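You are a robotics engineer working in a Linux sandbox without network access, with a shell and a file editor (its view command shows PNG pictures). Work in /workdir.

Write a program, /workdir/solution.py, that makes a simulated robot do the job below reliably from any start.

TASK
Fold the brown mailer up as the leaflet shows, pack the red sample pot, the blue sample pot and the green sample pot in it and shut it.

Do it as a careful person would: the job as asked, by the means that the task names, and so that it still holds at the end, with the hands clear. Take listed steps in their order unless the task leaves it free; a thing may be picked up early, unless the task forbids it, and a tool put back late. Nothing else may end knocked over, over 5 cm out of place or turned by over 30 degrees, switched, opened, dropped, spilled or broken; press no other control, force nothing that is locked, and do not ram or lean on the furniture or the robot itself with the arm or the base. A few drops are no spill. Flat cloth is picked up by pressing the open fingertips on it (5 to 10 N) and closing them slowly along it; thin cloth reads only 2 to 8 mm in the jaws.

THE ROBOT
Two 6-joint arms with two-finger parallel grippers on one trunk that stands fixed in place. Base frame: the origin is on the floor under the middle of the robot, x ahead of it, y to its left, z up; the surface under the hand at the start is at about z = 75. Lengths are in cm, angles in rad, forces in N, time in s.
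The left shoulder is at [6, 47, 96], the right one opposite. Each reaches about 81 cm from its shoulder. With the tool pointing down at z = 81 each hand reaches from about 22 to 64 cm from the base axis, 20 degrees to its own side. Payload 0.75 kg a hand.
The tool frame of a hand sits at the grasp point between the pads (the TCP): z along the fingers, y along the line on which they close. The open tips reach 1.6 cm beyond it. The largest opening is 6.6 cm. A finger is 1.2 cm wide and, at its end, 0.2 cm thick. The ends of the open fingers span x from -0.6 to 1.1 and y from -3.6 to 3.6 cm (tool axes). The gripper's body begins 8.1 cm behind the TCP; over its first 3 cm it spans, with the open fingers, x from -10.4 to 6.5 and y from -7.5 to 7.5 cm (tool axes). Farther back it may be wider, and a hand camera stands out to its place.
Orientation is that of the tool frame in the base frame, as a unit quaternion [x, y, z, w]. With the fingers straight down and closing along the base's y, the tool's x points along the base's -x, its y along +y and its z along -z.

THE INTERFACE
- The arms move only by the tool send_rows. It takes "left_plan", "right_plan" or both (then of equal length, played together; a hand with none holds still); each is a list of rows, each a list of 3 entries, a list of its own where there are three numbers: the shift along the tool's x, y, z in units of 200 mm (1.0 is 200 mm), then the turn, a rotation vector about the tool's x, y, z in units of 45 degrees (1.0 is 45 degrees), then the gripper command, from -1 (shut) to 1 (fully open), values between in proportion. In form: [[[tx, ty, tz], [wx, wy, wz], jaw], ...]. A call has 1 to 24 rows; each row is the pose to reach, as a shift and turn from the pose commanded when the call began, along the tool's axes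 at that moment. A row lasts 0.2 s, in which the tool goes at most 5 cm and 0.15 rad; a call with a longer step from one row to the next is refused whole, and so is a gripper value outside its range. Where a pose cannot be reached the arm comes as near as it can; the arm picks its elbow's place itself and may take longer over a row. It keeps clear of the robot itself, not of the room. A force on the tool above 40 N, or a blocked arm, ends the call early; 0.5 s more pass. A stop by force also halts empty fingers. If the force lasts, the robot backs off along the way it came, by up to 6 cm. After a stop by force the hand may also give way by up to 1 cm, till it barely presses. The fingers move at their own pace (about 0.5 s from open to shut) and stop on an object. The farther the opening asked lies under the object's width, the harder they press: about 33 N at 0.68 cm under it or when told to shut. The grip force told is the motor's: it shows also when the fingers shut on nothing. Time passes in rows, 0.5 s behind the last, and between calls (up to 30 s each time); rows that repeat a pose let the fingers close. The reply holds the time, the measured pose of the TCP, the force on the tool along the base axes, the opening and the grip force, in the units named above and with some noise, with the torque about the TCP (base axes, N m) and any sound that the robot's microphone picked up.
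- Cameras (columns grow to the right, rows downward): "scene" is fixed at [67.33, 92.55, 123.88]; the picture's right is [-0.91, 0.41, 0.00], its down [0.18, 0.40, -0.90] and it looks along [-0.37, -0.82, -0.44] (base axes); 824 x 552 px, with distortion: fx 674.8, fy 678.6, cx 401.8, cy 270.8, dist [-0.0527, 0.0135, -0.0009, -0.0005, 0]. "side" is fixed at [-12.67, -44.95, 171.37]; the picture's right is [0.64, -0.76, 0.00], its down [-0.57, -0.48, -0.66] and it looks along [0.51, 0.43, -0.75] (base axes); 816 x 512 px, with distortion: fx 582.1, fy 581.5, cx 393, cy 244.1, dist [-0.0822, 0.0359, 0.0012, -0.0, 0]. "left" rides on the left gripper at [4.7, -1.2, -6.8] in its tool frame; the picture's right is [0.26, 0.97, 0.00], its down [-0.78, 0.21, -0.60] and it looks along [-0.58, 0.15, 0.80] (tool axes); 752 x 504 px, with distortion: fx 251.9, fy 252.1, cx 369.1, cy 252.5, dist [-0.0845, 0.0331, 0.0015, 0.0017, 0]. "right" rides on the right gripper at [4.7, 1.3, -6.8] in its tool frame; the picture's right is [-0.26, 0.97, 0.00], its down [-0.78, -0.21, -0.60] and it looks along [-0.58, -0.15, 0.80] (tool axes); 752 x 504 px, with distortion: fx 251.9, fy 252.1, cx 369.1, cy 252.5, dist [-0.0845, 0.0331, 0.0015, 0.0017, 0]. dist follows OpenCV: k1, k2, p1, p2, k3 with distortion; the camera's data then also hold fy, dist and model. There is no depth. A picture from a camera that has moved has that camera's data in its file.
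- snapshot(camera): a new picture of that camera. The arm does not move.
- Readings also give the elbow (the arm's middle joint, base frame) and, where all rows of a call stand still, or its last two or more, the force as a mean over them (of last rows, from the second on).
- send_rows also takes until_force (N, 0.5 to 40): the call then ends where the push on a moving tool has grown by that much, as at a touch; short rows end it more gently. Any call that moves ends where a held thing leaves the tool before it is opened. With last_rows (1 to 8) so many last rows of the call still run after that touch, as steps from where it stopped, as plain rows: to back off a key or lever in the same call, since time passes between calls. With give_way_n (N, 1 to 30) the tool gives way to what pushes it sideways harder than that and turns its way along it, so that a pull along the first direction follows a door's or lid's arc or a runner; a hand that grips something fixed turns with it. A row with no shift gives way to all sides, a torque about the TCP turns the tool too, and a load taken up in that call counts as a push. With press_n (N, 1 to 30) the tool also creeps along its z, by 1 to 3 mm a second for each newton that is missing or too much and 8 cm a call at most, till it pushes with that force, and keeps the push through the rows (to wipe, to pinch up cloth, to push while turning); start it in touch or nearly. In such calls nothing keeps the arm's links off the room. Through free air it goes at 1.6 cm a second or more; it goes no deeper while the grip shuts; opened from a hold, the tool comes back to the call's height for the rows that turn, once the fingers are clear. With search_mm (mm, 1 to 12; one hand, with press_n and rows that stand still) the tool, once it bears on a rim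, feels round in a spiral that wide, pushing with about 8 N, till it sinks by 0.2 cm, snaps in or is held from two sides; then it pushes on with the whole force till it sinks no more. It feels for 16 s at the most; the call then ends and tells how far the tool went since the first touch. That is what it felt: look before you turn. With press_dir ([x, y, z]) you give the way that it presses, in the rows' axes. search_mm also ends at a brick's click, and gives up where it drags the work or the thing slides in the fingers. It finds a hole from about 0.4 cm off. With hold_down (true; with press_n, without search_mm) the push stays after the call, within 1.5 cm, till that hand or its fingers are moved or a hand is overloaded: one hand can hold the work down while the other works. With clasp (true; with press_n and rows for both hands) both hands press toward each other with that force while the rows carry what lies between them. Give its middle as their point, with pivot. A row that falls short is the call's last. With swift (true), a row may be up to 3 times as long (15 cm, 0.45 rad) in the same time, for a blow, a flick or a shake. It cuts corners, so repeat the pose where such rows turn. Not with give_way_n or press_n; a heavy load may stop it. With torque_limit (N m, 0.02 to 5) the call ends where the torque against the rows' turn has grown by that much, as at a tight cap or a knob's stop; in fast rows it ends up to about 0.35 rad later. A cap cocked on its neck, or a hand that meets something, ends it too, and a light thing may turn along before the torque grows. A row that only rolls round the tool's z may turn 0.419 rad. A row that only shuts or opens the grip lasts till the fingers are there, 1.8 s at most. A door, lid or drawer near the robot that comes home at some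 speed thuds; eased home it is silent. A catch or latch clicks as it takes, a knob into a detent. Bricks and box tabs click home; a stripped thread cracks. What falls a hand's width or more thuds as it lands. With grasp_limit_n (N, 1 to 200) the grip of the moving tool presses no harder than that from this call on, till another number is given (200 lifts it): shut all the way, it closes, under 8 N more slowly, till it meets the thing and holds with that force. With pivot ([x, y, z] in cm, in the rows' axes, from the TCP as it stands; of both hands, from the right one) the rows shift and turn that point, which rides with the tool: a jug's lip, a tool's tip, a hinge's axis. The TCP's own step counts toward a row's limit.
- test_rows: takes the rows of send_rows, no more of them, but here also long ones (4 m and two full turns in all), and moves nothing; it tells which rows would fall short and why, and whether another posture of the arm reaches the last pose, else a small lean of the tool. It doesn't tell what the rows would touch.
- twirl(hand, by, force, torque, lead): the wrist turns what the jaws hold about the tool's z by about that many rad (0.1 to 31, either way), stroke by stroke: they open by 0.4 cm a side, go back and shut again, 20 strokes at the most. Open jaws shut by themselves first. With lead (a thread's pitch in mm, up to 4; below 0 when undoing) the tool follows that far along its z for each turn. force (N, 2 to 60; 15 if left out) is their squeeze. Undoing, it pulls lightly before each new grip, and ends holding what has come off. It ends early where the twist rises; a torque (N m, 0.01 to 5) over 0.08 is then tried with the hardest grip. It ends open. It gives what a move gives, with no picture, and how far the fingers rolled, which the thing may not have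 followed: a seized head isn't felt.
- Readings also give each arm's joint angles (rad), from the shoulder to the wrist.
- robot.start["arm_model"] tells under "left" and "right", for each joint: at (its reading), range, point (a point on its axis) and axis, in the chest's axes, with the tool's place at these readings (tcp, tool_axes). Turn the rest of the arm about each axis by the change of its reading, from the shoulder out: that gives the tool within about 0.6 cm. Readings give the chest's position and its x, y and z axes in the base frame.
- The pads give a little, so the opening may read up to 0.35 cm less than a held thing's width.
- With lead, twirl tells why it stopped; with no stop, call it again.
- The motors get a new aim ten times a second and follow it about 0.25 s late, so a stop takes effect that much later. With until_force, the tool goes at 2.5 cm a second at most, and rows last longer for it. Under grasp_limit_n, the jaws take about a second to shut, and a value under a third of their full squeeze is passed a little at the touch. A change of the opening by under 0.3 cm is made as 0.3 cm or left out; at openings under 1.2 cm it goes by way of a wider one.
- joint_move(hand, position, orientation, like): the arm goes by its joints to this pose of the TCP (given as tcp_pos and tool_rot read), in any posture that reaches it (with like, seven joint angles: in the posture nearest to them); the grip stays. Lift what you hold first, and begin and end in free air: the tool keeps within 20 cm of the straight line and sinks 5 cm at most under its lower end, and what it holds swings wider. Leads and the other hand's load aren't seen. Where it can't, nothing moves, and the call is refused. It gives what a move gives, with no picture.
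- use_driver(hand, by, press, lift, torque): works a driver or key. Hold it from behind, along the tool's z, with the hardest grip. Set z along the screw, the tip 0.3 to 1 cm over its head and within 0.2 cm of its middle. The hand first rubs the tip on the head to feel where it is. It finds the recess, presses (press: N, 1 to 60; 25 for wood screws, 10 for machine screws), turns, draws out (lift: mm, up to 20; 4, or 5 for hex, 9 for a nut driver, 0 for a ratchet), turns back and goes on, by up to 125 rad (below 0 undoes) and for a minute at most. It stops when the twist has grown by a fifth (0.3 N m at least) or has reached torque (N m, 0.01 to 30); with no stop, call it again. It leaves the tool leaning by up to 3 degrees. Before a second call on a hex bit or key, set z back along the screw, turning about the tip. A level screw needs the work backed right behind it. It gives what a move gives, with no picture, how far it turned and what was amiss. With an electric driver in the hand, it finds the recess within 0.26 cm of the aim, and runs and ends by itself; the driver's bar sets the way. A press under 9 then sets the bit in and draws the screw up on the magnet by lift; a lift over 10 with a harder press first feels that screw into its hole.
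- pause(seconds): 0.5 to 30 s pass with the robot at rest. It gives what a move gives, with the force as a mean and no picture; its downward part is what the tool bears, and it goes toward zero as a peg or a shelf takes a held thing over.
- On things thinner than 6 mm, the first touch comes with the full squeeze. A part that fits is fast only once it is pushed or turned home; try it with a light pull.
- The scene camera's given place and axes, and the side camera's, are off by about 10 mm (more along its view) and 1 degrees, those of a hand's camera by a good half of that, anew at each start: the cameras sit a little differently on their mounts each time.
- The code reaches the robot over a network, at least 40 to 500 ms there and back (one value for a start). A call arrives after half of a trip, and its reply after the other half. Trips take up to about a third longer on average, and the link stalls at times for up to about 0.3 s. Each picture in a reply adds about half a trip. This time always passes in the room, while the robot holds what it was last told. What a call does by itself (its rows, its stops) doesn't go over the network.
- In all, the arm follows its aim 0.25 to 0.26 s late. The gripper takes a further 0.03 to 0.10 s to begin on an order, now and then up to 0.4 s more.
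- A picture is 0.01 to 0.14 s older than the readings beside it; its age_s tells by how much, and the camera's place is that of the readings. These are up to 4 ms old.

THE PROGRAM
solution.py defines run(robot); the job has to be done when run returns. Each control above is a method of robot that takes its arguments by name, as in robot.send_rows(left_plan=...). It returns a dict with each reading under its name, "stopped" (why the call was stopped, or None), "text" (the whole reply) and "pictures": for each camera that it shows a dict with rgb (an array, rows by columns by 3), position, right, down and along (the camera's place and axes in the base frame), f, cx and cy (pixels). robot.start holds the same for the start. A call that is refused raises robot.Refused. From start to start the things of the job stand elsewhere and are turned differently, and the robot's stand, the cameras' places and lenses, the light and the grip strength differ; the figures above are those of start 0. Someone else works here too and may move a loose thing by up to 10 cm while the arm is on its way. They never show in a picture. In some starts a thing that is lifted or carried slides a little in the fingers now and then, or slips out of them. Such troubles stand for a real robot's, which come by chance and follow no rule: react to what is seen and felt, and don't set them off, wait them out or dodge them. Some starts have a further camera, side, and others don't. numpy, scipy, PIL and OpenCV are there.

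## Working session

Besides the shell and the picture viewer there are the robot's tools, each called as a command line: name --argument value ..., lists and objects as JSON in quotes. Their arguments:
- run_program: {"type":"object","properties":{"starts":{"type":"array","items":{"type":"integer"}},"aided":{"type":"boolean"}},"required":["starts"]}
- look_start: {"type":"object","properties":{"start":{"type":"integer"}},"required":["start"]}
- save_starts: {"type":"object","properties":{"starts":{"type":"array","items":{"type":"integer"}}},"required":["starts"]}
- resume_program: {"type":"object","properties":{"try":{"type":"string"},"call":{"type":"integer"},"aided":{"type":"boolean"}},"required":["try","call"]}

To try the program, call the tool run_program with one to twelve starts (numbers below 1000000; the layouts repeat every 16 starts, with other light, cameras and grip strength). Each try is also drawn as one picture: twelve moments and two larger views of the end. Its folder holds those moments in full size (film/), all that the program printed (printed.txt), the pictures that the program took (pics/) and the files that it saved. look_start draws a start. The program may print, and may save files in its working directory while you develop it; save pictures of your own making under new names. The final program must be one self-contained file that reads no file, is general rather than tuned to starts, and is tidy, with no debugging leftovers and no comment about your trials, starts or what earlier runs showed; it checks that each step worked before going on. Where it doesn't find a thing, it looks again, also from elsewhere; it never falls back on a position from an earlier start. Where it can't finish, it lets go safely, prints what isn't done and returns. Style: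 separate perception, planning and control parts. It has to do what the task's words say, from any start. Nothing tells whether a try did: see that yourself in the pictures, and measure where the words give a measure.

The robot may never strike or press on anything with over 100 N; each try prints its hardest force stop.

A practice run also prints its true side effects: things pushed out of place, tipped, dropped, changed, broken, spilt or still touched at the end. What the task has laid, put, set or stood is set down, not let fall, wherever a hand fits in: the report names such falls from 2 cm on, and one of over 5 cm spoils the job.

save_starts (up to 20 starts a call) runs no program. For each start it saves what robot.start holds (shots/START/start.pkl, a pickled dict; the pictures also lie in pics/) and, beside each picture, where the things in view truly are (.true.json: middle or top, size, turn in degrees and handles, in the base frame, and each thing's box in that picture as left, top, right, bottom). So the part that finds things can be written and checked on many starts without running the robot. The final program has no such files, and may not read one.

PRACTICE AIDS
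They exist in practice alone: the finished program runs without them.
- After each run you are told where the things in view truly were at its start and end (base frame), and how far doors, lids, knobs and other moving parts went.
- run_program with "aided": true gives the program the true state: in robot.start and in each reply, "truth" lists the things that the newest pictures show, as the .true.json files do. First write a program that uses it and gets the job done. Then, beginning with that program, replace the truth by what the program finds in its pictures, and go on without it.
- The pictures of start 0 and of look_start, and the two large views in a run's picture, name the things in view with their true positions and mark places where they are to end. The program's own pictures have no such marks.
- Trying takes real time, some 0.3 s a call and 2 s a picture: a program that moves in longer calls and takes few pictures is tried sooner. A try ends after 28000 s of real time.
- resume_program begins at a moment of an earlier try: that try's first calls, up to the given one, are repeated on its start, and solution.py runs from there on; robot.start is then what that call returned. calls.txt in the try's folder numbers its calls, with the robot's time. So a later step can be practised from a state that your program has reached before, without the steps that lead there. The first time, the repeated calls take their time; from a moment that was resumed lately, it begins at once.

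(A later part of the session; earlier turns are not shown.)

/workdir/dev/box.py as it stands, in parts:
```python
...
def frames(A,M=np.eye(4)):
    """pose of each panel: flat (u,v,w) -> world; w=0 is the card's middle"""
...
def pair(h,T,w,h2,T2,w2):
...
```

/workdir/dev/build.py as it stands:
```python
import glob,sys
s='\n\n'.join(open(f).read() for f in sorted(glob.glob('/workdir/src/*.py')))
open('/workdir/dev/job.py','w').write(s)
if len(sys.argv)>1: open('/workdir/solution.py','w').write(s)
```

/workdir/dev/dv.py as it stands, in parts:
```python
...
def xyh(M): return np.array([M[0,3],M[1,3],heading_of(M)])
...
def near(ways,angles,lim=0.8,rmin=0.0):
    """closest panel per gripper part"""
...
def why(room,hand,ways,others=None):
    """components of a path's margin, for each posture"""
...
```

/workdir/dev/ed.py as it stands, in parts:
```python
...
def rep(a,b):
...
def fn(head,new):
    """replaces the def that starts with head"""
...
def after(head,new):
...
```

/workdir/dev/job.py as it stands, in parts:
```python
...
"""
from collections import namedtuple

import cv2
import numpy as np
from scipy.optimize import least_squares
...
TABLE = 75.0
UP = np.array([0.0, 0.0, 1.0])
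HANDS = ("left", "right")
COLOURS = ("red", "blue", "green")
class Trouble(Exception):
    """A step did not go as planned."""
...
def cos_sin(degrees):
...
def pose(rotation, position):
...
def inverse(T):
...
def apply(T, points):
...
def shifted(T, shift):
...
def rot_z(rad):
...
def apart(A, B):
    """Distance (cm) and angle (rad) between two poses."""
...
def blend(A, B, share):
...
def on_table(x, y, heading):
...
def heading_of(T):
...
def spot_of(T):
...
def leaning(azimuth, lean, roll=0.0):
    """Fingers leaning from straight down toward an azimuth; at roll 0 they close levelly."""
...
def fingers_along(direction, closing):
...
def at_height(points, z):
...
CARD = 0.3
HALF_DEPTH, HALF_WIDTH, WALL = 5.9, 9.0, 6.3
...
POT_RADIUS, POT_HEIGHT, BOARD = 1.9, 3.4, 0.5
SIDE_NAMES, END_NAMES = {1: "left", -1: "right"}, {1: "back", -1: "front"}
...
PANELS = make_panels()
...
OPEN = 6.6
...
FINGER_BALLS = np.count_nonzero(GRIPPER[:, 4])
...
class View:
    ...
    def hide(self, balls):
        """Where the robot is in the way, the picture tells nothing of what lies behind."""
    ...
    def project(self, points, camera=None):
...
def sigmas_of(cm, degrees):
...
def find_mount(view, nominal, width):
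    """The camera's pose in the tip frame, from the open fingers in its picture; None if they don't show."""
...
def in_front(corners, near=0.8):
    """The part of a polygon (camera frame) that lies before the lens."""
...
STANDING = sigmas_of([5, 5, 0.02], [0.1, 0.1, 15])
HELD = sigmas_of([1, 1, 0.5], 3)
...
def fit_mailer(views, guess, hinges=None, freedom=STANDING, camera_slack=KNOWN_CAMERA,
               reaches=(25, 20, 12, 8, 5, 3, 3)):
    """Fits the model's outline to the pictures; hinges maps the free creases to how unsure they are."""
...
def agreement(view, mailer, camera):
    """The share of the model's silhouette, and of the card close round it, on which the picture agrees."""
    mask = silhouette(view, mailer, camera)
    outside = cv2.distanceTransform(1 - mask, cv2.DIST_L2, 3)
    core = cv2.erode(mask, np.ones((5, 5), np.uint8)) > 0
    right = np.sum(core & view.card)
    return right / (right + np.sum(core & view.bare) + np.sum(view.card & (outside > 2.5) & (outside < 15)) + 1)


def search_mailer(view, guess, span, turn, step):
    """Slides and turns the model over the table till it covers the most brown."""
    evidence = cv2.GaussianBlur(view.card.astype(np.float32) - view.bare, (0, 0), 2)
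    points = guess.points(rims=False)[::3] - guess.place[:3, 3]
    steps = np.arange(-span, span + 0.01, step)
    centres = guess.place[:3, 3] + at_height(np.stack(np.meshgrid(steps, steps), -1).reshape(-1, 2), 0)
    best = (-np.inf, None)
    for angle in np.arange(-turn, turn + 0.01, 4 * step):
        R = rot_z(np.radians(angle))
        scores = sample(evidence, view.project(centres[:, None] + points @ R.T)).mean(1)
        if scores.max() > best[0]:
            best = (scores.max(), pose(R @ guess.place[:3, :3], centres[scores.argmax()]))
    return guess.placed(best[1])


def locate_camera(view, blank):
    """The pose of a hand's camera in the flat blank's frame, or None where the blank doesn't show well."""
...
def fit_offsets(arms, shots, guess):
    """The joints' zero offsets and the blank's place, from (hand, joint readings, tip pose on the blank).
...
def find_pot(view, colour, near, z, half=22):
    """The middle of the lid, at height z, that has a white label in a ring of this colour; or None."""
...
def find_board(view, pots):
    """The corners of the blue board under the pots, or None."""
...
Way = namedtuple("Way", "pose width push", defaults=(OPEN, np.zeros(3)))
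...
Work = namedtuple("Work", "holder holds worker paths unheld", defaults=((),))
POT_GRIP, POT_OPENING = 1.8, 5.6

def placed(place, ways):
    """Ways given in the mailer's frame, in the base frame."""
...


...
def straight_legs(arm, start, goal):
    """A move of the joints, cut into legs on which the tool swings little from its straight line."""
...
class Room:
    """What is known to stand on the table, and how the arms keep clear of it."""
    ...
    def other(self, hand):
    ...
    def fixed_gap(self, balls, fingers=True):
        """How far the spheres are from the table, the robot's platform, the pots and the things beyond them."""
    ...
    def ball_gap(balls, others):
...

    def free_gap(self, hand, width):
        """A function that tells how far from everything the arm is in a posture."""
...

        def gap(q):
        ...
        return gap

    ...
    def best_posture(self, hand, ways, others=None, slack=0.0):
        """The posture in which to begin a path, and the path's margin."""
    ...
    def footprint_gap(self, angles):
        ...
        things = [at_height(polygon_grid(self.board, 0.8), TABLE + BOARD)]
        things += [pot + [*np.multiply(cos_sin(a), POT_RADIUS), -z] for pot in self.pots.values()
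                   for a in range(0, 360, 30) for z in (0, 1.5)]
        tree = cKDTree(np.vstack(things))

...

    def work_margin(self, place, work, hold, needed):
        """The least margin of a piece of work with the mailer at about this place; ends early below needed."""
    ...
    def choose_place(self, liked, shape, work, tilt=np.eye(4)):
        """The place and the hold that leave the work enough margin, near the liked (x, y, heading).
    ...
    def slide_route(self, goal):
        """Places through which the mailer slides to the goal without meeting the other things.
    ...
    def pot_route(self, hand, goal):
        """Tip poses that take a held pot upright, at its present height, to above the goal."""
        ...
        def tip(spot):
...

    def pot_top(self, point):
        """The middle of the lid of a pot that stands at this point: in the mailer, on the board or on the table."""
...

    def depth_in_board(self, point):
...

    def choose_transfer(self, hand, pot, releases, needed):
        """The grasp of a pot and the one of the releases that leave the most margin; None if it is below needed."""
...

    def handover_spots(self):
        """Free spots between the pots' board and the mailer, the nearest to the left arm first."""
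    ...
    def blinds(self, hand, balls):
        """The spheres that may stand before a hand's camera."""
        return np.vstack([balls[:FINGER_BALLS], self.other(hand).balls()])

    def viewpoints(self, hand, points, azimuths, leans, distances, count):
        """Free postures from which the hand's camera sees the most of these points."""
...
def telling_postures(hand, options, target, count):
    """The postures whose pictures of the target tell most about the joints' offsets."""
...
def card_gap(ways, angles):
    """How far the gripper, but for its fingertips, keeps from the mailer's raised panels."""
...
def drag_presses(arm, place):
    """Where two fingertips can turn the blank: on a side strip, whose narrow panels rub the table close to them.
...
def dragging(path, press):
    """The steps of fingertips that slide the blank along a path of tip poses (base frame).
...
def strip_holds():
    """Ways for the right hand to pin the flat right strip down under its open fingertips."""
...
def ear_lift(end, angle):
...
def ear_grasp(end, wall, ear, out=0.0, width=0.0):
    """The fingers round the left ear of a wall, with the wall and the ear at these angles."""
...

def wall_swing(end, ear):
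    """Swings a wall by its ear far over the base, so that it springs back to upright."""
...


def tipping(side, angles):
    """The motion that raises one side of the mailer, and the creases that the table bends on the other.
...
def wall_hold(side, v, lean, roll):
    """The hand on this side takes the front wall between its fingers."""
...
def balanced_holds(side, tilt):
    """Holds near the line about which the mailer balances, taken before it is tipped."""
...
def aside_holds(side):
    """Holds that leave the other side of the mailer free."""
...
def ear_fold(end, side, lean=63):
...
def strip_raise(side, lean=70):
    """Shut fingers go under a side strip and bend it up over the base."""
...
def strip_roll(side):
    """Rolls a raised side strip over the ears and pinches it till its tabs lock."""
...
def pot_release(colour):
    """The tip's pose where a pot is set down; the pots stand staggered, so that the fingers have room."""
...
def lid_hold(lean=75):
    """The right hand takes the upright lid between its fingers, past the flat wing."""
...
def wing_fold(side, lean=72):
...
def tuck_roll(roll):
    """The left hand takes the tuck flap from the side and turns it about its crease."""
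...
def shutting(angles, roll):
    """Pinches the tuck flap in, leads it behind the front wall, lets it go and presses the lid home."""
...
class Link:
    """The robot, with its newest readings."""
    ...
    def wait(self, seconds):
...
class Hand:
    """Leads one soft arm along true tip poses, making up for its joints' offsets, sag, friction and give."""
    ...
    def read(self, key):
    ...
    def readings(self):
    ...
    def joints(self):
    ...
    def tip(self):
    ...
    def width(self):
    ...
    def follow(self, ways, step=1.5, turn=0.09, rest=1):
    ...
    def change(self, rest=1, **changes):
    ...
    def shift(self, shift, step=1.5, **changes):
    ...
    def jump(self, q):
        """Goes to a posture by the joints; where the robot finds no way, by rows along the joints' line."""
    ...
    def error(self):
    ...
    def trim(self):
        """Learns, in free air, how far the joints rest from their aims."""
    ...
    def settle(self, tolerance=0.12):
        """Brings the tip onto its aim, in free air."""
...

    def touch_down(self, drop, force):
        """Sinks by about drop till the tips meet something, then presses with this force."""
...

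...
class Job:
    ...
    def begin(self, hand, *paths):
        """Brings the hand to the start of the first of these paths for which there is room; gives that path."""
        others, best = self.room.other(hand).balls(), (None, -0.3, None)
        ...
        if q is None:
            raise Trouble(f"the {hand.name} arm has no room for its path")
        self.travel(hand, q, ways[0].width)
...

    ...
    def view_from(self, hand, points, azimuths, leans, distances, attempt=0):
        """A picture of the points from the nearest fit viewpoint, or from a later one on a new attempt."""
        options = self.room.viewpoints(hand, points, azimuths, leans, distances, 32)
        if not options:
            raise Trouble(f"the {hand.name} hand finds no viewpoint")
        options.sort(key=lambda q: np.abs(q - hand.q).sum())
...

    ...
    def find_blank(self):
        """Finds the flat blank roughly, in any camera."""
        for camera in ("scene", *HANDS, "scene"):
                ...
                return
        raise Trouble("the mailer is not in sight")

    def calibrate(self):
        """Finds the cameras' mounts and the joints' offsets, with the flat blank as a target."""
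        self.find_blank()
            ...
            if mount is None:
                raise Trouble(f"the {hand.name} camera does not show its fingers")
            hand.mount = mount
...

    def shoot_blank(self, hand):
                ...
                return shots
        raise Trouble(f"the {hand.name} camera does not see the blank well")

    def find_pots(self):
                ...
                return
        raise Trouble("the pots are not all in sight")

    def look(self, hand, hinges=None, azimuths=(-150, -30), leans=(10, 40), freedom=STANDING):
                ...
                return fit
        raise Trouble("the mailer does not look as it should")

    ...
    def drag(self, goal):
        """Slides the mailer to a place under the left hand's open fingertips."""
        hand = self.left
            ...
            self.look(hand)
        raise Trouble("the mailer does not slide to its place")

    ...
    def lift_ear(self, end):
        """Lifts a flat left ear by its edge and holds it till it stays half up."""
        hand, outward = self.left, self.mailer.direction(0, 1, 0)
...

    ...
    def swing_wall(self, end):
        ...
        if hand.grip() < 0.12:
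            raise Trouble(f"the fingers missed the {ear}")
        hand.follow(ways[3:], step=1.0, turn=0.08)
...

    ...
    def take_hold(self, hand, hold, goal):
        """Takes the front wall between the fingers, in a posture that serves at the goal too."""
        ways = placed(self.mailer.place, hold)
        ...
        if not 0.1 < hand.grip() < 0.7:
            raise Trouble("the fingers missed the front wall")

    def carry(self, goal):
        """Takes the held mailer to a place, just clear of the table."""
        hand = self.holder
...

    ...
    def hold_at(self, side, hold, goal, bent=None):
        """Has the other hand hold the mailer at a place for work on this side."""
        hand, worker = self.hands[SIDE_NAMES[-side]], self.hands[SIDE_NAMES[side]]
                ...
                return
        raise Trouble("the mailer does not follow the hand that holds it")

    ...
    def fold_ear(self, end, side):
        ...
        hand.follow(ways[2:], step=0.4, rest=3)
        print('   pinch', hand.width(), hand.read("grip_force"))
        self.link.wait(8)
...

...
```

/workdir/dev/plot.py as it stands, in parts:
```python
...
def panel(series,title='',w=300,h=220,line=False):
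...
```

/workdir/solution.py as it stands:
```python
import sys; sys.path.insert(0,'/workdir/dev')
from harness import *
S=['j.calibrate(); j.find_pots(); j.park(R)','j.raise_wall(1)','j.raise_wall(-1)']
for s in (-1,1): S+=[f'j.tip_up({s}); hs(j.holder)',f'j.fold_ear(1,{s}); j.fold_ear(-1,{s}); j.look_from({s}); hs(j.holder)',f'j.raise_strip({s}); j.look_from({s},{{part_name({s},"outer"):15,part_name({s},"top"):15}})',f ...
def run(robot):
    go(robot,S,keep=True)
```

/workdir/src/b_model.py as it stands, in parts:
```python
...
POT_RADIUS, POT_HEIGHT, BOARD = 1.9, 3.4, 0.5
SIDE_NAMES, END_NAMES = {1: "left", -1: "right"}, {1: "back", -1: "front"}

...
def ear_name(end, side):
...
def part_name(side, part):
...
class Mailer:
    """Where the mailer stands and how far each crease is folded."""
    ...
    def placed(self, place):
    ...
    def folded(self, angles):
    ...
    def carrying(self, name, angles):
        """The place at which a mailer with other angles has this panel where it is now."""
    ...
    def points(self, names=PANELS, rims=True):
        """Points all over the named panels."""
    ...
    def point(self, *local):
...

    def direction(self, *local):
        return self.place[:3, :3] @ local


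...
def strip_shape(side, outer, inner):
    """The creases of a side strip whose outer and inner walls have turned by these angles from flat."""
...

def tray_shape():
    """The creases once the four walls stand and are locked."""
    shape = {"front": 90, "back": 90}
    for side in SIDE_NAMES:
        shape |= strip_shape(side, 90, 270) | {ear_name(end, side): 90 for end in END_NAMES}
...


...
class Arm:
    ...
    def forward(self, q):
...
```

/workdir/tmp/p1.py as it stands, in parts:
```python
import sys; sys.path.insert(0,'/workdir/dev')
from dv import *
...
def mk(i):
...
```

```bash
cd /workdir && cat > src/f_job.py <<'E'
# ======================================================================================
# The job
# ======================================================================================

class Job:
    PARKING = {"left": (27, 46, 99), "right": (27, -20, 101)}

    def __init__(self, robot):
        self.link = Link(robot)
        self.hands = {name: Hand(self.link, name) for name in HANDS}
        self.left, self.right = self.hands.values()
        self.room, self.holder, self.shapes = Room(self.hands), None, [{}]

    @property
    def mailer(self):
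        return self.room.mailer

    def hand_on(self, side):
        return self.hands[SIDE_NAMES[side]]

    def steps(self):
        steps = [("find the mailer", self.calibrate), ("find the pots", self.find_pots)]
        steps += [(f"raise the {wall} wall", partial(self.raise_wall, end)) for end, wall in END_NAMES.items()]
        for side in (-1, 1):
            steps += [(f"fold the {ear_name(end, side)} in", partial(self.fold_ear, end, side)) for end in END_NAMES]
            steps += [(f"fold and lock the {SIDE_NAMES[side]} wall", partial(self.lock_side, side))]
        steps += [(f"pack the {colour} pot", partial(self.pack, colour)) for colour in COLOURS]
        return steps + [("fold the tuck flap and the wings", self.fold_flaps), ("shut the lid", self.shut)]

    def attempt(self, step, tries=4):
        """Does a step, and after a trouble clears the hands, looks anew and tries again."""
        for count in range(tries):
            try:
                if count and self.room.board is not None:
                    self.look(self.left)
                    self.find_pots()
                step()
                return True
            except Trouble as trouble:
                print(f"Trouble: {trouble}.")
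                self.clear_hands()
        return False

    # ---- getting about

    def travel(self, hand, q, width=OPEN):
        if abs(hand.way.width - width) > 0.05:
            hand.change(width=width, rest=2)
        for posture in self.room.route(hand, q, width):
            for leg in straight_legs(hand.arm, hand.q, posture):
                hand.jump(leg)

    def begin(self, hand, *paths):
        """Brings the hand to the start of the first of these paths for which there is room; gives that path."""
        others, best = self.room.other(hand).balls(), (None, -0.2, None)
        for ways in paths:
            q, margin = self.room.best_posture(hand, ways, others)
            if margin > best[1]:
                best = (q, margin + 0.3, ways)
            if margin > 0.6:
                break
        q, _, ways = best
        if q is None:
            raise Trouble(f"the {hand.name} arm has no room for its path")
        self.travel(hand, q, ways[0].width)
        hand.trim()
        return ways

    def reach(self, hand, *paths):
        """Brings the hand exactly to the second way of one of these paths; gives the rest of that path."""
        ways = self.begin(hand, *paths)
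        hand.follow(ways[1:2], step=1.0)
        hand.settle()
        return ways[2:]

    def park(self, hand):
        q = hand.posture(pose(leaning(0, 0), self.PARKING[hand.name]), np.array([0, 0, 2, 0, 1, 0]))
        if np.abs(q - hand.q).max() > 0.05:
            self.travel(hand, q)

    def let_go(self, hand, distance=6.0):
        """Eases off, opens the fingers and draws them straight back."""
        hand.follow([Way(hand.tip(), hand.way.width)])
        hand.change(width=max(min(hand.width() + 3.3, OPEN), hand.way.width), rest=3)
        if hand is self.holder:
            self.holder = None
        hand.shift(-distance * hand.way.pose[:3, 2])

    def clear_hands(self):
        """Sets the mailer down, lets go of it and takes both hands away, as far as that can be done."""
        if self.mailer is None:
            return
        for hand in sorted(self.hands.values(), key=lambda hand: hand is self.holder):
            if hand is self.holder:
                with suppress(Trouble):
                    self.carry(on_table(*spot_of(self.mailer.place)))
            if self.room.free_gap(hand, hand.width())(hand.joints()) < 1.5:
                try:
                    self.let_go(hand)
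                except Trouble:
                    with suppress(Trouble):
                        hand.shift(6 * UP)
        self.holder, self.room.mailer = None, self.mailer.placed(on_table(*spot_of(self.mailer.place)))
        for hand in self.hands.values():
            with suppress(Trouble):
                self.park(hand)

    # ---- finding things

    def view(self, hand):
        view = self.link.view(hand.name)
        view.camera = hand.tip() @ hand.mount
        return view.hide(self.room.blinds(hand, hand.balls()))

    def view_from(self, hand, points, azimuths, leans, distances, attempt=0):
        """A picture of the points from the nearest fit viewpoint, or from a later one on a new attempt."""
        options = self.room.viewpoints(hand, points, azimuths, leans, distances, 32)
        if not options:
            raise Trouble(f"the {hand.name} hand finds no viewpoint")
        options.sort(key=lambda q: np.abs(q - hand.q).sum())
        self.travel(hand, options[min(8 * attempt, len(options) - 1)])
        self.link.wait(0.5)
        return self.view(hand)

    def find_blank(self):
        """Finds the flat blank roughly, in any camera."""
        for camera in ("scene", *HANDS, "scene"):
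            view = self.link.view(camera).hide(np.vstack([hand.balls()[FINGER_BALLS:] for hand in self.hands.values()
                                                          if hand.name != camera]))
            guess = search_mailer(view, Mailer(on_table(38, 15, 0)), span=28, turn=180, step=2.0)
            fit = fit_mailer([view], guess, camera_slack=sigmas_of(1, 2))
            if fit.match > 0.85 and fit.edges > 80:
                self.room.mailer = fit.mailer
                return
        raise Trouble("the mailer is not in sight")

    def calibrate(self):
        """Finds the cameras' mounts and the joints' offsets, with the flat blank as a target."""
        self.find_blank()
        for hand in self.hands.values():
            mount = find_mount(self.view(hand), hand.mount, hand.width())
            self.park(hand)
            mount = find_mount(self.view(hand), hand.mount, hand.width()) if mount is None else mount
            if mount is None:
                raise Trouble(f"the {hand.name} camera does not show its fingers")
            hand.mount = mount
        shots = [shot for hand in (self.right, self.left) for shot in self.shoot_blank(hand)]
        offsets, place, misfits = fit_offsets({n: h.arm for n, h in self.hands.items()}, shots, self.mailer.place)
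        if misfits.max() > 2.5:
            raise Trouble("the pictures of the blank do not agree")
        for name, hand in self.hands.items():
            hand.calibrate(offsets[name])
        self.room.mailer = Mailer(place)

    def shoot_blank(self, hand):
        target, shots = self.mailer.point(4, 0, 0), []
        azimuths = (-150, 50) if hand is self.left else (0, 130)
        options = self.room.viewpoints(hand, self.mailer.points()[::20], azimuths, (0, 50), (26, 34), 80)
        for q in telling_postures(hand, options, target, 9):
            self.travel(hand, q)
            self.link.wait(0.5)
            camera = locate_camera(self.view(hand), self.mailer)
            if camera is not None:
                shots.append((hand.name, hand.readings(), camera @ inverse(hand.mount)))
            if len(shots) == 5:
                self.park(hand)
                return shots
        raise Trouble(f"the {hand.name} camera does not see the blank well")

    def spot_pot(self, view, colour, near, half):
        """Notes where a pot stands, if the picture shows it."""
        found = find_pot(view, colour, near, near[2], half)
        found = None if found is None else find_pot(view, colour, found, self.room.pot_top(found)[2], 4)
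        if found is not None:
            self.room.pots[colour] = found
        return found is not None

    def find_pots(self):
        """Finds the pots that are not yet packed and the board that they stand on."""
        wanted = [colour for colour in COLOURS if not self.room.packed(colour)]
        if not wanted:
            return
        known = [self.room.pots[colour] for colour in wanted if colour in self.room.pots]
        target = np.mean(known, 0) if known else np.array([37.0, -12.0, TABLE + BOARD + POT_HEIGHT])
        around, missing = at_height(14 * np.transpose(cos_sin(np.arange(0, 360, 15))), 0), set(wanted)
        for attempt in range(5):
            view = self.view_from(self.right, target + around, (-30, 110), (0, 15), (26, 34), attempt)
            seen = [colour for colour in wanted if self.spot_pot(view, colour, target, 28)]
            missing -= set(seen)
            if seen:
                target = np.mean([self.room.pots[colour] for colour in seen], 0)
                board = find_board(view, [self.room.pots[colour] for colour in seen])
                self.room.board = self.room.board if board is None else board
            if not missing and self.room.board is not None:
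                for colour in seen:
                    self.spot_pot(view, colour, self.room.pots[colour], 4)
                return self.park(self.right)
        raise Trouble("the pots are not all in sight")

    def expect(self, *shapes):
        """Notes the shapes that the next look may find, the likeliest first."""
        self.shapes = list(shapes)

    def look(self, hand, azimuths=(-150, -30), leans=(10, 40)):
        """Measures where the mailer stands and how far the creases in question are folded."""
        self.room.mailer, turn = self.mailer.folded(self.shapes[0]), heading_of(self.mailer.place)
        hinges = {"back": 5} | {name: 15 for shape in self.shapes for name in shape}
        for attempt in range(4):
            view = self.view_from(hand, self.mailer.points()[::20], np.add(azimuths, turn), leans, (27, 34), attempt)
            fit = recognise(view, [self.mailer.folded(shape) for shape in self.shapes], hinges,
                            HELD if self.holder else STANDING)
            if fit.match > 0.95 and fit.edges > 50:
                self.room.mailer, self.shapes = fit.mailer, [{}]
                return
        raise Trouble("the mailer does not look as it should")

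    def look_from(self, side):
        self.look(self.hand_on(side), (-70 * side, -20 * side), (25, 55))

    # ---- the front and back walls

    def drag(self, goal):
        """Slides the mailer to a place under the left hand's open fingertips."""
        hand = self.left
        for _ in range(6):
            distance, angle = apart(self.mailer.place, goal)
            if distance < 1.0 and angle < 0.06:
                return
            places = self.room.slide_route(goal)
            press = max(drag_presses(hand.arm, blend(places[0], goal, 0.5)), key=lambda press: min(
                self.room.best_posture(hand, [Way(place @ press) for place in places])[1],
                card_gap([Way(press)], self.mailer.angles), self.room.ENOUGH))
            path = [Way(place @ press) for place in places]
            self.begin(hand, [Way(shifted(path[0].pose, 4 * UP)), *path])
            hand.shift(-3 * UP)
            hand.touch_down(1.0, 18)
            sunk = UP * (hand.way.pose[2, 3] - path[0].pose[2, 3])
            hand.follow(dragging([shifted(way.pose, sunk) for way in path], 18))
            hand.shift(hand.error() * [1, 1, 0])
            hand.let_up()
            self.room.mailer = self.mailer.placed(goal)
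            self.look(hand)
        raise Trouble("the mailer does not slide to its place")

    def pin(self, hold):
        ways = self.begin(self.right, placed(self.mailer.place, hold))
        self.right.follow([Way(shifted(ways[-1].pose, UP))])
        self.right.touch_down(1.0, 20)

    def lift_ear(self, end):
        """Lifts a flat left ear by its edge and holds it till it stays half up."""
        hand, outward, ear = self.left, self.mailer.direction(0, 1, 0), ear_name(end, 1)
        arc = placed(self.mailer.place, [ear_lift(end, angle) for angle in range(0, 96, 5)])
        start = shifted(arc[0].pose, 0.8 * outward)
        self.begin(hand, [Way(shifted(start, 4 * UP)), *arc])
        self.expect({ear: 50}, {ear: 25}, {ear: 0})
        hand.follow([Way(shifted(start, UP))])
        hand.touch_down(1.0, 0.5)
        hand.shift(-0.9 * outward, step=0.1, push=arc[0].push - 0.3 * UP)
        met = hand.tip()[:3, 3] - arc[0].pose[:3, 3]
        arc = [way._replace(pose=shifted(way.pose, met)) for way in arc]
        hand.follow(arc, step=0.4)
        self.link.wait(6)
        hand.follow(eased(arc[15:9:-1]))
        hand.shift(2 * outward)
        hand.shift(6 * UP)
        self.look(hand)

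    def swing_wall(self, end):
        hand, wall, ear, twin = self.left, END_NAMES[end], ear_name(end, 1), ear_name(end, -1)
        place, angles = self.mailer.place, (self.mailer.angles[wall], self.mailer.angles[ear])
        swing = self.reach(hand, placed(place, [ear_grasp(end, *angles, out=5, width=3), ear_grasp(end, *angles, width=3),
                                                *wall_swing(end, angles[0])]))
        self.expect({wall: 86, ear: 6, twin: -15}, *({wall: a, ear: e, twin: 0} for a in (0, 30, 60) for e in (10, 45)))
        if hand.grip() < 0.12:
            raise Trouble(f"the fingers missed the {ear}")
        hand.follow(swing, step=1.0, turn=0.08)
        self.link.wait(25)
        hand.follow(placed(place, [*wall_swing(end, 80)[-2::-1], ear_grasp(end, 90, 30)]), step=1.0)
        self.link.wait(3)
        hand.follow(placed(place, [ear_grasp(end, 90, 15)]))
        hand.change(width=4, rest=3)
        hand.follow(placed(place, [ear_grasp(end, 90, 15, out=7, width=4)]))

    def raise_wall(self, end):
        """Folds the front or back wall up by its left ear, while the right hand pins the blank down."""
        wall, ear = END_NAMES[end], ear_name(end, 1)
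        paths = [[ear_grasp(end, 0, 50, out=4.5, width=3), ear_grasp(end, 0, 50), *wall_swing(end, 0)],
                 [ear_lift(end, angle) for angle in (0, 45, 95)]]
        if self.mailer.angles[wall] < 70:
            goal, hold = self.room.choose_place((39, 19, 0) if end > 0 else (43, 19, -10), self.mailer.angles,
                                                Work(self.right, strip_holds(), self.left, paths))
            self.drag(goal)
            self.pin(hold)
            self.look(self.left)
            for _ in range(3):
                if self.mailer.angles[ear] + self.mailer.angles[wall] < 35:
                    self.lift_ear(end)
            if self.mailer.angles[ear] + self.mailer.angles[wall] < 35:
                raise Trouble(f"the {ear} does not come up")
            self.swing_wall(end)
            self.right.let_up()
            self.park(self.right)
            self.look(self.left)
        if self.mailer.angles[wall] < 70:
            raise Trouble(f"the {wall} wall does not stay up")

    # ---- holding and carrying the mailer by its front wall

    def take_hold(self, hand, hold, goal):
        """Takes the front wall between the fingers, in a posture that serves at the goal too."""
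        self.reach(hand, [*placed(self.mailer.place, hold), Way(goal @ hold[-1].pose, 0.0)])
        if not 0.1 < hand.grip() < 0.7:
            raise Trouble("the fingers missed the front wall")
        self.holder = hand

    def carry(self, goal):
        """Takes the held mailer to a place, just clear of the table."""
        hand = self.holder
        grip = inverse(self.mailer.place) @ hand.way.pose
        grip[:3, :3] = fingers_along(grip[:3, 2] * [0, 1, 1], grip[:3, 1] * [1, 0, 0])
        places = [shifted(place, 0.7 * UP) for place in (self.mailer.place, *self.room.slide_route(goal), goal)]
        hand.follow([Way(place @ grip, 0.0) for place in places], step=1.2, turn=0.06)
        hand.settle(0.2)
        hand.shift(-0.8 * UP, step=0.3)
        self.room.mailer = self.mailer.placed(goal)
        if hand.width() < 0.1:
            self.holder = None
            raise Trouble("the mailer slipped out of the fingers")

    def move_to(self, spot, side):
        """Sets the mailer down at a spot, with the hand that holds it or else the one on this side."""
        if not self.holder:
            self.take_hold(self.hand_on(side), wall_hold(side, 0.8, 40, 180), spot)
        self.carry(spot)
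        self.let_go(self.holder)

    def hold_at(self, side, hold, goal, bent):
        """Has the other hand hold the mailer at a place for work on this side."""
        hand, worker = self.hand_on(-side), self.hand_on(side)
        if self.holder or self.room.best_posture(hand, placed(self.mailer.place, hold))[1] < 0.3:
            self.move_to(on_table(*spot_of(goal)), side)
            self.room.mailer = self.mailer.folded(lying_flat(self.mailer.angles))
        self.park(worker)
        self.take_hold(hand, hold, goal)
        for _ in range(3):
            self.carry(goal)
            self.room.mailer = self.mailer.folded(bent)
            self.look_from(side)
            distance, angle = apart(self.mailer.place, goal)
            if distance < 1.0 and angle < 0.08:
                return
        raise Trouble("the mailer does not follow the hand that holds it")

    # ---- the side walls

    def tip_up(self, side):
        """Raises this side of the mailer off the table, so that the hand there gets at its ears and under its strip."""
        if self.holder is self.hand_on(-side) and self.mailer.direction(0, side, 0)[2] > 0.12:
            return
        shape, (tilt, bent) = self.mailer.angles, tipping(side, self.mailer.angles)
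        paths = [placed(Mailer(np.eye(4), shape).carrying(wall, {wall: 90}), ear_fold(end, side))
                 for end, wall in END_NAMES.items()]
        work = Work(self.hand_on(-side), balanced_holds(-side, tilt), self.hand_on(side), [*paths, strip_raise(side)])
        place, hold = self.room.choose_place((37, 17, 0), shape | bent, work, tilt)
        self.hold_at(side, placed(tilt, hold[:-1]), place, bent)

    def pinch_flap(self, hand, ways):
        """Pushes a flap over and pinches it flat against its panel."""
        hand.follow(ways, step=0.4)
        hand.follow([Way(ways[-1].pose, 0.0)], rest=4)
        print('   pinch', hand.width(), hand.read("grip_force"))
        if hand.width() < 0.1:
            raise Trouble("the fingers missed a flap")

    @staticmethod
    def leave_flap(hand, ways):
        hand.follow(eased(ways[-1:]), rest=2)
        hand.follow(eased(ways[-2:-5:-1]), step=0.5)
        hand.shift(-5 * hand.way.pose[:3, 2])

    def fold_ear(self, end, side):
        hand, wall = self.hand_on(side), END_NAMES[end]
        self.tip_up(side)
        upright = self.mailer.carrying(wall, {wall: 90})
        ways = self.reach(hand, *(placed(upright, ear_fold(end, side, lean)) for lean in (63, 58, 68, 52)))
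        self.room.mailer = self.mailer.folded({ear_name(end, side): 90})
        self.pinch_flap(hand, ways)
        self.leave_flap(hand, ways)

    def raise_strip(self, side):
        hand = self.hand_on(side)
        self.tip_up(side)
        ways = self.reach(hand, *(placed(self.mailer.place, strip_raise(side, lean)) for lean in (70, 66, 74)))
        self.expect(*(strip_shape(side, *angles) for angles in ((53, 80), (25, 35), (0, 0))))
        hand.follow(ways, step=1.0)
        self.link.wait(10)
        hand.follow(eased(ways[-2:2:-1]), step=1.0)
        hand.shift(self.mailer.direction(0, 4 * side, 1))
        self.look_from(side)

    def set_level(self, side):
        shape = self.mailer.angles | lying_flat(self.mailer.angles)
        work = Work(self.hand_on(-side), aside_holds(-side), self.hand_on(side), [strip_roll(side)])
        place, hold = self.room.choose_place((36, 17, 15) if side < 0 else (38, 16, 0), shape, work)
        self.hold_at(side, hold, place, {})

    def roll_strip(self, side):
        hand = self.hand_on(side)
        ways = self.reach(hand, placed(self.mailer.place, strip_roll(side)))
        self.expect(*(strip_shape(side, *angles) for angles in ((90, 270), (70, 190), (60, 130), (53, 80))))
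        hand.follow(ways, step=0.5)
        hand.change(width=0.0, push=np.zeros(3), rest=4)
        print('   pinch', hand.width(), hand.read("grip_force"))
        self.let_go(hand)
        self.look_from(side)

    def lock_side(self, side):
        """Folds the outer wall up and rolls the inner wall over the ears into its slots."""
        if self.mailer.angles[part_name(side, "outer")] < 35:
            self.raise_strip(side)
        if self.mailer.angles[part_name(side, "outer")] < 35:
            raise Trouble(f"the {SIDE_NAMES[side]} wall does not stay up")
        if not self.mailer.locked(side):
            self.set_level(side)
            self.roll_strip(side)
        if not self.mailer.locked(side):
            raise Trouble(f"the {SIDE_NAMES[side]} wall did not lock")
        self.room.mailer = self.mailer.folded(strip_shape(side, 90, 270))

    # ---- the pots

    def make_room(self):
        """Leaves the tray standing free where the hands have room to pack and shut it."""
        unheld = [[Way(shifted(pot_release(colour), rise * UP), POT_OPENING) for rise in (8, 0)] for colour in COLOURS]
        work = Work(self.right, [wing_fold(-1)], self.left, [tuck_roll(0), wing_fold(1)],
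                    [*unheld, shutting(tray_shape() | {"tuck": 72}, 0)])
        place, _ = self.room.choose_place((39, 17, 5), self.mailer.angles, work)
        if self.holder or apart(place, self.mailer.place) > (0.5, 0.03):
            inside = {colour: apply(inverse(self.mailer.place), self.room.pots.pop(colour))
                      for colour in COLOURS if self.room.packed(colour)}
            self.move_to(place, 1)
            self.park(self.right)
            self.look(self.left)
            self.room.pots |= {colour: self.mailer.point(*pot) for colour, pot in inside.items()}

    def take_pot(self, hand, colour, ways):
        """Looks at the pot from just above it and takes it; False if it stands elsewhere by now."""
        planned = self.room.pots[colour]
        self.begin(hand, ways, without=colour)
        hand.settle()
        if not self.spot_pot(self.view(hand), colour, planned, 14):
            raise Trouble(f"the {colour} pot is not where it was")
        moved = self.room.pots[colour] - planned
        if np.linalg.norm(moved) > 1.2:
            return False
        hand.follow([Way(shifted(way.pose, moved), way.width) for way in ways[:2]], step=1.0)
        hand.settle()
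        if not 3.2 < hand.grip() < 4.2:
            raise Trouble(f"the fingers missed the {colour} pot")
        return True

    def put_pot(self, hand, colour, release, rise):
        """Carries the held pot over and sets it down; where that fails, puts it back."""
        trail = [hand.way.pose, shifted(hand.way.pose, rise * UP)]
        del self.room.pots[colour]
        try:
            hand.follow([Way(trail[-1], 0.0)], step=1.0)
            route = self.room.pot_route(hand, release)
            hand.follow([Way(T, 0.0) for T in route], step=1.6, turn=0.08)
            trail += route
            if hand.width() < 3.2:
                raise Trouble(f"the {colour} pot slipped out of the fingers")
            hand.settle()
            if hand is self.left and not self.mailer_stays(hand):
                raise Trouble("the mailer has been moved")
            hand.follow([Way(shifted(release, UP), 0.0)], step=1.0)
            hand.settle()
        except Trouble:
            hand.follow([Way(T, 0.0) for T in trail[::-1]], step=1.2, turn=0.08)
            raise
        else:
            hand.shift(-1.15 * UP, step=0.25)
        finally:
            self.room.pots[colour] = self.room.pot_top(hand.tip()[:3, 3])
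            hand.change(width=4.7, rest=3)
            hand.shift(7 * UP, step=1.0)

    def mailer_stays(self, hand):
        """Whether the mailer, seen past a held pot, is still where it was."""
        fit = fit_mailer([self.view(hand).hide(np.array([[*hand.tip()[:3, 3], 3.0]]))], self.mailer)
        return fit.match > 0.85 and apart(fit.mailer.place, self.mailer.place)[0] < 0.8

    def pack(self, colour):
        """The left hand packs the pot; one that it cannot reach is first set nearer by the right hand."""
        self.make_room()
        for _ in range(5):
            if self.room.packed(colour):
                return
            hand, ways = self.room.choose_transfer(colour)
            self.park(self.room.other(hand))
            if self.take_pot(hand, colour, ways):
                self.put_pot(hand, colour, ways[-1].pose, 8.0 if hand is self.left else 1.8)
                if not self.spot_pot(self.view(hand), colour, self.room.pots[colour], 8):
                    raise Trouble(f"the {colour} pot is not where it was set down")
        raise Trouble(f"the {colour} pot does not get into the mailer")

    # ---- the lid

    def upright_lid(self):
        return self.mailer.carrying("lid", {"back": 90, "lid": 0})

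    def roll_tuck(self):
        hand = self.left
        ways = self.reach(hand, *(placed(self.upright_lid(), tuck_roll(roll)) for roll in (0, 180)))
        if hand.grip() < 0.1:
            raise Trouble("the fingers missed the tuck flap")
        hand.follow(ways, step=1.0)
        self.link.wait(10)
        hand.follow(ways[-2:4:-1], step=1.0)
        self.let_go(hand)
        self.room.mailer = self.mailer.folded({"tuck": 72})

    def fold_wing(self, side):
        """Pinches a wing against the lid and presses the mailer down by it; gives the way back."""
        hand = self.hand_on(side)
        ways = self.reach(hand, *(placed(self.upright_lid(), wing_fold(side, lean)) for lean in (72, 64, 80)))
        self.room.mailer = self.mailer.folded({part_name(side, "wing"): 100})
        self.pinch_flap(hand, ways)
        hand.change(push=-8 * UP)
        return ways

    def fold_flaps(self):
        """Folds the tuck flap and the wings; one hand always holds the lid for the other."""
        self.make_room()
        self.expect({"lid": 0})
        self.look(self.left)
        wings, angles = [part_name(side, "wing") for side in SIDE_NAMES], self.mailer.angles
        self.expect(*({"lid": 0, "tuck": tuck, wings[0]: left, wings[1]: right}
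                      for tuck in (72, 0) for left in (100, 0) for right in (100, 0)))
        if angles[wings[1]] > 30:
            self.fold_wing(-1)
        else:
            self.reach(self.right, *(placed(self.upright_lid(), lid_hold(lean)) for lean in (75, 65)))
            if self.right.grip() < 0.1:
                raise Trouble("the fingers missed the lid")
            self.right.change(push=-8 * UP)
        if angles["tuck"] < 55:
            self.roll_tuck()
        left_way = self.fold_wing(1)
        self.let_go(self.right, 9)
        right_way = self.fold_wing(-1)
        self.link.wait(10)
        self.leave_flap(self.left, left_way)
        self.leave_flap(self.right, right_way)
        self.park(self.right)
        self.look_from(1)
        if self.mailer.angles["tuck"] < 55 or min(self.mailer.angles[wing] for wing in wings) < 80:
            raise Trouble("the lid's flaps do not stay folded")

    def shut(self):
        hand, angles = self.left, self.mailer.angles
        ways = self.reach(hand, *(placed(self.mailer.place, shutting(angles, roll)) for roll in (0, 180)))
        self.expect(*({"back": 90, "lid": lid, "tuck": tuck} for lid, tuck in ((90, 90), (70, 95), (45, 72), (20, 72))))
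        hand.follow(ways, step=0.5, turn=0.06)
        self.link.wait(25)
        hand.let_up()
        self.look_from(1)
        if self.mailer.angles["lid"] < 82:
            raise Trouble("the lid does not stay shut")
        self.park(hand)


def run(robot):
    job = Job(robot)
    steps = job.steps()
    for index, (_, step) in enumerate(steps):
        if not job.attempt(step):
            print("Not done: " + "; ".join(name for name, _ in steps[index:]) + ".")
            return
    print("The mailer is folded, packed and shut.")
E
cat > tmp/e1.py <<'E'
import sys; sys.path.insert(0,'/workdir/dev')
from ed import *
rep("from collections import namedtuple\n","from collections import namedtuple\nfrom contextlib import suppress\nfrom functools import partial\n")
after('def direction(self','''
    def locked(self, side):
        outer, top, inner = (self.angles[part_name(side, part)] for part in ("outer", "top", "inner"))
        return outer > 82 and outer + top + inner > 255
''')
after('def tray_shape','''
def lying_flat(angles):
    """The creases of the strips that only the table has bent."""
    return {name: 0 for side in SIDE_NAMES if angles[part_name(side, "outer")] < 15 for name in strip_shape(side, 0, 0)}
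''')
after('def placed(place, ways)','''
def eased(ways):
    return [Way(way.pose, way.width) for way in ways]
''')
fn('def wall_swing','''
def wall_swing(end, beyond):
    """Swings a wall by its ear from beyond this angle far over the base, so that it springs back to upright."""
    stations = ((15, 54), (30, 50), (45, 43), (60, 32), (75, 18), (90, 0), (105, -15), (120, -25), (135, -32),
                (150, -36), (165, -38), (175, -39))
    return [ear_grasp(end, wall, ear) for wall, ear in stations if wall > beyond + 5]
''')
after('def touch_down','''
    def let_up(self):
        """Takes pressing fingertips off without dragging the work."""
        self.follow([Way(self.tip(), self.way.width, self.way.push)])
        self.change(push=np.zeros(3))
        self.shift(5 * UP)
''')
after('def search_mailer','''
def recognise(view, guesses, hinges, freedom):
    """The best fit from any of the guesses; where none is good, it is sought farther off and with looser creases."""
    def best(fits):
        return max(enumerate(fits), key=lambda pair: pair[1].match - 0.003 * (pair[0] > 0))[1]
    fit = best([fit_mailer([view], guess, hinges, freedom) for guess in guesses])
    if fit.match < 0.97:
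        moved = [search_mailer(view, guess, span=14, turn=40, step=1.25) for guess in guesses]
        fit = best([fit, *(fit_mailer([view], guess, hinges, freedom) for guess in moved)])
    if fit.match < 0.97:
        loose = {name: 8 for name in PANELS if name in ("front", "lid", "tuck") or name.endswith(("ear", "wing"))}
        fit = best([fit, fit_mailer([view], fit.mailer, loose | hinges, freedom)])
    return fit
''')
rep('''    core = cv2.erode(mask, np.ones((5, 5), np.uint8)) > 0
''','''    core = cv2.erode(mask, np.ones((5, 5), np.uint8))
    label = in_front(apply(inverse(camera) @ mailer.frames["lid"], at_height(LABEL, 0)))
    if len(label) > 2 and apply(inverse(mailer.frames["lid"]), camera[:3, 3])[2] < 0:
        cv2.fillPoly(core, [np.round(view.project(label, np.eye(4))).astype(np.int32)], 0)
    core = core > 0
''')
rep("SIDE_NAMES, END_NAMES =","LABEL = [(14, -6), (22, -6), (22, 6), (14, 6)]\nSIDE_NAMES, END_NAMES =")
rep('''        return np.vstack([balls[:FINGER_BALLS], self.other(hand).balls()])''','''        pots = [[*(pot - UP * POT_HEIGHT / 2), 2.8] for pot in self.pots.values()]
        return np.vstack([balls[:FINGER_BALLS], self.other(hand).balls(), *pots])''')
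fn('def pot_top','''
    def in_mailer(self, point):
        u, v, _ = apply(inverse(self.mailer.place), point)
        return abs(u) < HALF_DEPTH and abs(v) < HALF_WIDTH

    def packed(self, colour):
        return colour in self.pots and self.in_mailer(self.pots[colour])

    def pot_top(self, point):
        """The middle of the lid of a pot that stands at this point: in the mailer, on the board or on the table."""
        floor = CARD if self.in_mailer([*point[:2], TABLE]) else BOARD if self.depth_in_board(point) > 0 else 0
        return np.array([*point[:2], TABLE + floor + POT_HEIGHT])

    def without(self, colour):
        """The room as it is to a hand that is after this pot."""
        room = copy(self)
        room.pots = {name: pot for name, pot in self.pots.items() if name != colour}
        return room
''')
rep("from functools import partial\n","from copy import copy\nfrom functools import partial\n")
fn('def choose_transfer','''
    def transfer(self, hand, pot, releases, needed):
        """The path from a grasp of the pot to one of the releases that leaves most margin, if more than needed."""
        gap, best = self.free_gap(hand, POT_OPENING, alone=True), (needed, None)
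        for release in releases:
            for turn in (0, -20, 20, -40, 40, -60, -80):
                grasp = pose(rot_z(np.radians(turn)) @ release[:3, :3], pot - POT_GRIP * UP)
                ways = [Way(shifted(T, rise * UP), POT_OPENING)
                        for T, rise in ((grasp, 6), (grasp, 0), (grasp, 8), (release, 8), (release, 0))]
                q, margin = self.best_posture(hand, ways)
                if margin > best[0]:
                    margin = min(margin, gap(q), gap(hand.posture(grasp, q)) + 0.3, self.ENOUGH) - 0.002 * abs(turn)
                    best = max(best, (margin, ways), key=lambda option: option[0])
            if best[0] > self.ENOUGH - 0.3:
                break
        return best[1]

    def choose_transfer(self, colour):
        """The hand that moves a pot next, and its path: the left into the mailer, else the right to within its reach."""
        room, (left, right) = self.without(colour), self.hands.values()
        pot, release = self.pots[colour], self.mailer.place @ pot_release(colour)
        if ways := room.transfer(left, pot, [release], 0.6):
            return left, ways
        for spot in self.handover_spots():
            azimuth = np.degrees(np.arctan2(*(spot - right.arm.shoulder)[1::-1]))
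            releases = [pose(leaning(azimuth - turn, lean), spot - POT_GRIP * UP) for lean in (5, 18, 30) for turn in (0, 30)]
            if room.transfer(left, spot, [release], 1.0) and (ways := room.transfer(right, pot, releases, 0.6)):
                return right, ways
        raise Trouble(f"no hand gets the {colour} pot to the mailer")
''')
fn('def free_gap','''
    def free_gap(self, hand, width, alone=False):
        """A function that tells how far the arm is from everything in a posture; alone, the other arm doesn't count."""
        others, card = self.other(hand).balls(), cKDTree(self.mailer.points())

        def gap(q):
            balls = hand.arm.balls(q, width)
            return min(self.fixed_gap(balls), np.inf if alone else self.ball_gap(balls, others) - 0.5,
                       (card.query(balls[:, :3])[0] - balls[:, 3]).min() - 0.4)
        return gap
''')
rep('''        self.begin(hand, ways, without=colour)
''','''        self.travel(hand, self.room.without(colour).best_posture(hand, ways)[0], POT_OPENING)
        hand.trim()
''')
rep('''        things += [pot + [*np.multiply(cos_sin(a), POT_RADIUS), -z] for pot in self.pots.values()
                   for a in range(0, 360, 30) for z in (0, 1.5)]''','''        things += [pot + [*np.multiply(cos_sin(a), POT_RADIUS), -z] for pot in self.pots.values()
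                   if not self.in_mailer(pot) for a in range(0, 360, 30) for z in (0, 1.5)]''')
rep("        if self.holder or apart(place, self.mailer.place) > (0.5, 0.03):","        if self.holder or max(apart(place, self.mailer.place)) > 0.03:")
E
python3 tmp/e1.py; python3 dev/build.py; cat > tmp/p6.py <<'E'
import sys; sys.path.insert(0,'/workdir/tmp')
from p1 import *
def parked(j):
    for h in (j.left,j.right):
        q=h.posture(pose(leaning(0,0),j.PARKING[h.name]),np.array([0,0,2,0,1,0])); h.q=q; h.offsets=q-h.readings(); h.way=Way(h.arm.forward(q))
for i in map(int,sys.argv[1:]):
    j=mk(i); parked(j); j.room.mailer=Mailer(on_table(38,16,0),tray_shape()); t0=time.time(); s=f'{i}'
    unheld = [[Way(shifted(pot_release(colour), rise * UP), POT_OPENING) for rise in (8, 0)] for colour in COLOURS]
    work = Work(j.right, [wing_fold(-1)], j.left, [tuck_roll(0), wing_fold(1)], [*unheld, shutting(tray_shape() | {"tuck": 72}, 0)])
    try:
        place,hold=j.room.choose_place((39,17,5),j.mailer.angles,work); j.room.mailer=j.mailer.placed(place)
        s+=f' {xyh(place)} m{j.room.work_margin(place,work,hold,0):.1f} {time.time()-t0:.0f}s'
        for c in COLOURS:
            while not j.room.packed(c):
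                t0=time.time(); h,w=j.room.choose_transfer(c); R=j.room.without(c); q=R.best_posture(h,w)[0]
                T=shifted(w[1].pose,(8 if h is j.left else 1.8)*UP); h.q=h.posture(T,q); h.way=Way(T); n=len(R.pot_route(h,w[-1].pose)); parked(j)
                j.room.pots[c]=j.room.pot_top(w[-1].pose[:3,3]); s+=f' {c[0]}:{h.name[0]}{n}'+(f'{w[-1].pose[:2,3]}' if h is j.right else '')+(f'({time.time()-t0:.0f}s)' if time.time()-t0>3 else '')
    except Trouble as e:
        s+=f' {e}'
        if 'room' in str(e):
            for p in work.holds: why(j.room,j.right,placed(j.mailer.place,p))
            for p in [*work.paths,tuck_roll(180),*work.unheld,shutting(tray_shape() | {"tuck": 72}, 180)]: print('-'); why(j.room,j.left,placed(j.mailer.place,p))
    print(s,flush=True)
E
timeout 500 python3 tmp/p6.py 9
```

```text
Traceback (most recent call last):
  File "/workdir/tmp/p6.py", line 9, in <module>
    work = Work(j.right, [wing_fold(-1)], j.left, [tuck_roll(0), wing_fold(1)], [*unheld, shutting(tray_shape() | {"tuck": 72}, 0)])
                                                                                          ~~~~~~~~^^^^^^^^^^^^^^^^^^^^^^^^^^^^^^^^
  File "/workdir/dev/job.py", line 1302, in shutting
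    over = corner_pinch(angles, roll, spare=1.2)._replace(push=np.zeros(3))
           ~~~~~~~~~~~~^^^^^^^^^^^^^^^^^^^^^^^^^
  File "/workdir/dev/job.py", line 1288, in corner_pinch
    push = across * crease_moment(max(angles["lid"], 0), 16.5) / 10 - along * np.interp(angles["lid"], [30, 65], [4, 0])
                                      ~~~~~~^^^^^^^
KeyError: 'lid'
```

```bash
cd /workdir && cat > tmp/e1.py <<'E'
import sys; sys.path.insert(0,'/workdir/dev')
from ed import *
rep('''    shape = {"front": 90, "back": 90}
''','''    shape = {"front": 90, "back": 90, "lid": 0}
''')
E
python3 tmp/e1.py; python3 dev/build.py; timeout 500 python3 tmp/p6.py 9
```

```text
   right [ 0.6  0.8  1.4  1.6  0.9 -2.1] lim/sing/fixed/far/other [ 2.   4.7  0.7 12.  99. ] 
   right [ 0.6  0.8  1.4 -1.5 -0.9  1. ] lim/sing/fixed/far/other [ 2.   4.7  0.7 12.  99. ] 
-
   left [ 0.   0.3  1.9  1.3  1.4 -2.2] lim/sing/fixed/far/other [ 4.9  7.7 13.4 15.4 99. ] breaks at 5: [ 0.15  0.24  2.16  1.61  1.17 -2.91] -> [array([0.16, 0.24, 2.25, 1.74, 1.17, 3.  ]), array([ 0.16,  0.24,  2.25, -1.4 , -1.17, -0.15])]
   left [ 0.   0.3  1.9 -1.8 -1.4  0.9] lim/sing/fixed/far/other [ 0.6  7.7  6.6 15.4 99. ] breaks at 11: [ 0.16  0.62  2.27 -1.11 -1.62 -1.85] -> [array([0.16, 0.71, 2.19, 1.99, 1.7 , 1.04]), array([ 0.16,  0.71,  2.19, -1.15, -1.7 , -2.1 ])
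-
   left [-0.1  0.6  1.8  1.3  1.4 -2.4] lim/sing/fixed/far/other [ 1.   8.1  9.7 12.  99. ] 
   left [-0.1  0.6  1.8 -1.9 -1.4  0.8] lim/sing/fixed/far/other [ 1.   8.1  9.7 12.  99. ] 
-
   left [-0.   0.3  2.   1.3  1.4  0.9] lim/sing/fixed/far/other [ 0.7  7.7  7.3 15.4 99. ] breaks at 11: [ 0.15  0.61  2.25  2.02  1.61 -1.82] -> [array([ 0.14,  0.69,  2.18,  1.98,  1.69, -2.08]), array([ 0.14,  0.69,  2.18, -1.16, -1.69,  
   left [-0.   0.3  2.  -1.8 -1.4 -2.2] lim/sing/fixed/far/other [ 4.6  7.7 13.4 15.4 99. ] breaks at 5: [ 0.14  0.27  2.15 -1.53 -1.17 -2.93] -> [array([ 0.14,  0.27,  2.23,  1.73,  1.17, -0.16]), array([ 0.14,  0.27,  2.23, -1.41, -1.17,  2
-
   left [ 0.9  0.4  1.8 -0.4  0.6 -2.2] lim/sing/fixed/far/other [ 1.8  2.7  5.7 24.3 99. ] 
   left [ 0.9  0.4  1.8  2.7 -0.6  0.9] lim/sing/fixed/far/other [ 1.8  2.7  5.7 24.3 99. ] 
-
   left [ 0.9  0.3  1.9 -0.5  0.8 -1.7] lim/sing/fixed/far/other [ 2.1  4.   5.7 24.3 99. ] 
   left [ 0.9  0.3  1.9  2.6 -0.8  1.5] lim/sing/fixed/far/other [ 2.1  4.   5.7 24.3 99. ] 
-
   left [ 0.9  0.3  1.8 -0.2  0.9 -2.2] lim/sing/fixed/far/other [ 2.4  4.1  6.5 25.9 99. ] 
   left [ 0.9  0.3  1.8  3.  -0.9  1. ] lim/sing/fixed/far/other [ 1.6  4.1  6.5 25.9 99. ] 
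-
-
9 no room to work on the mailer
```

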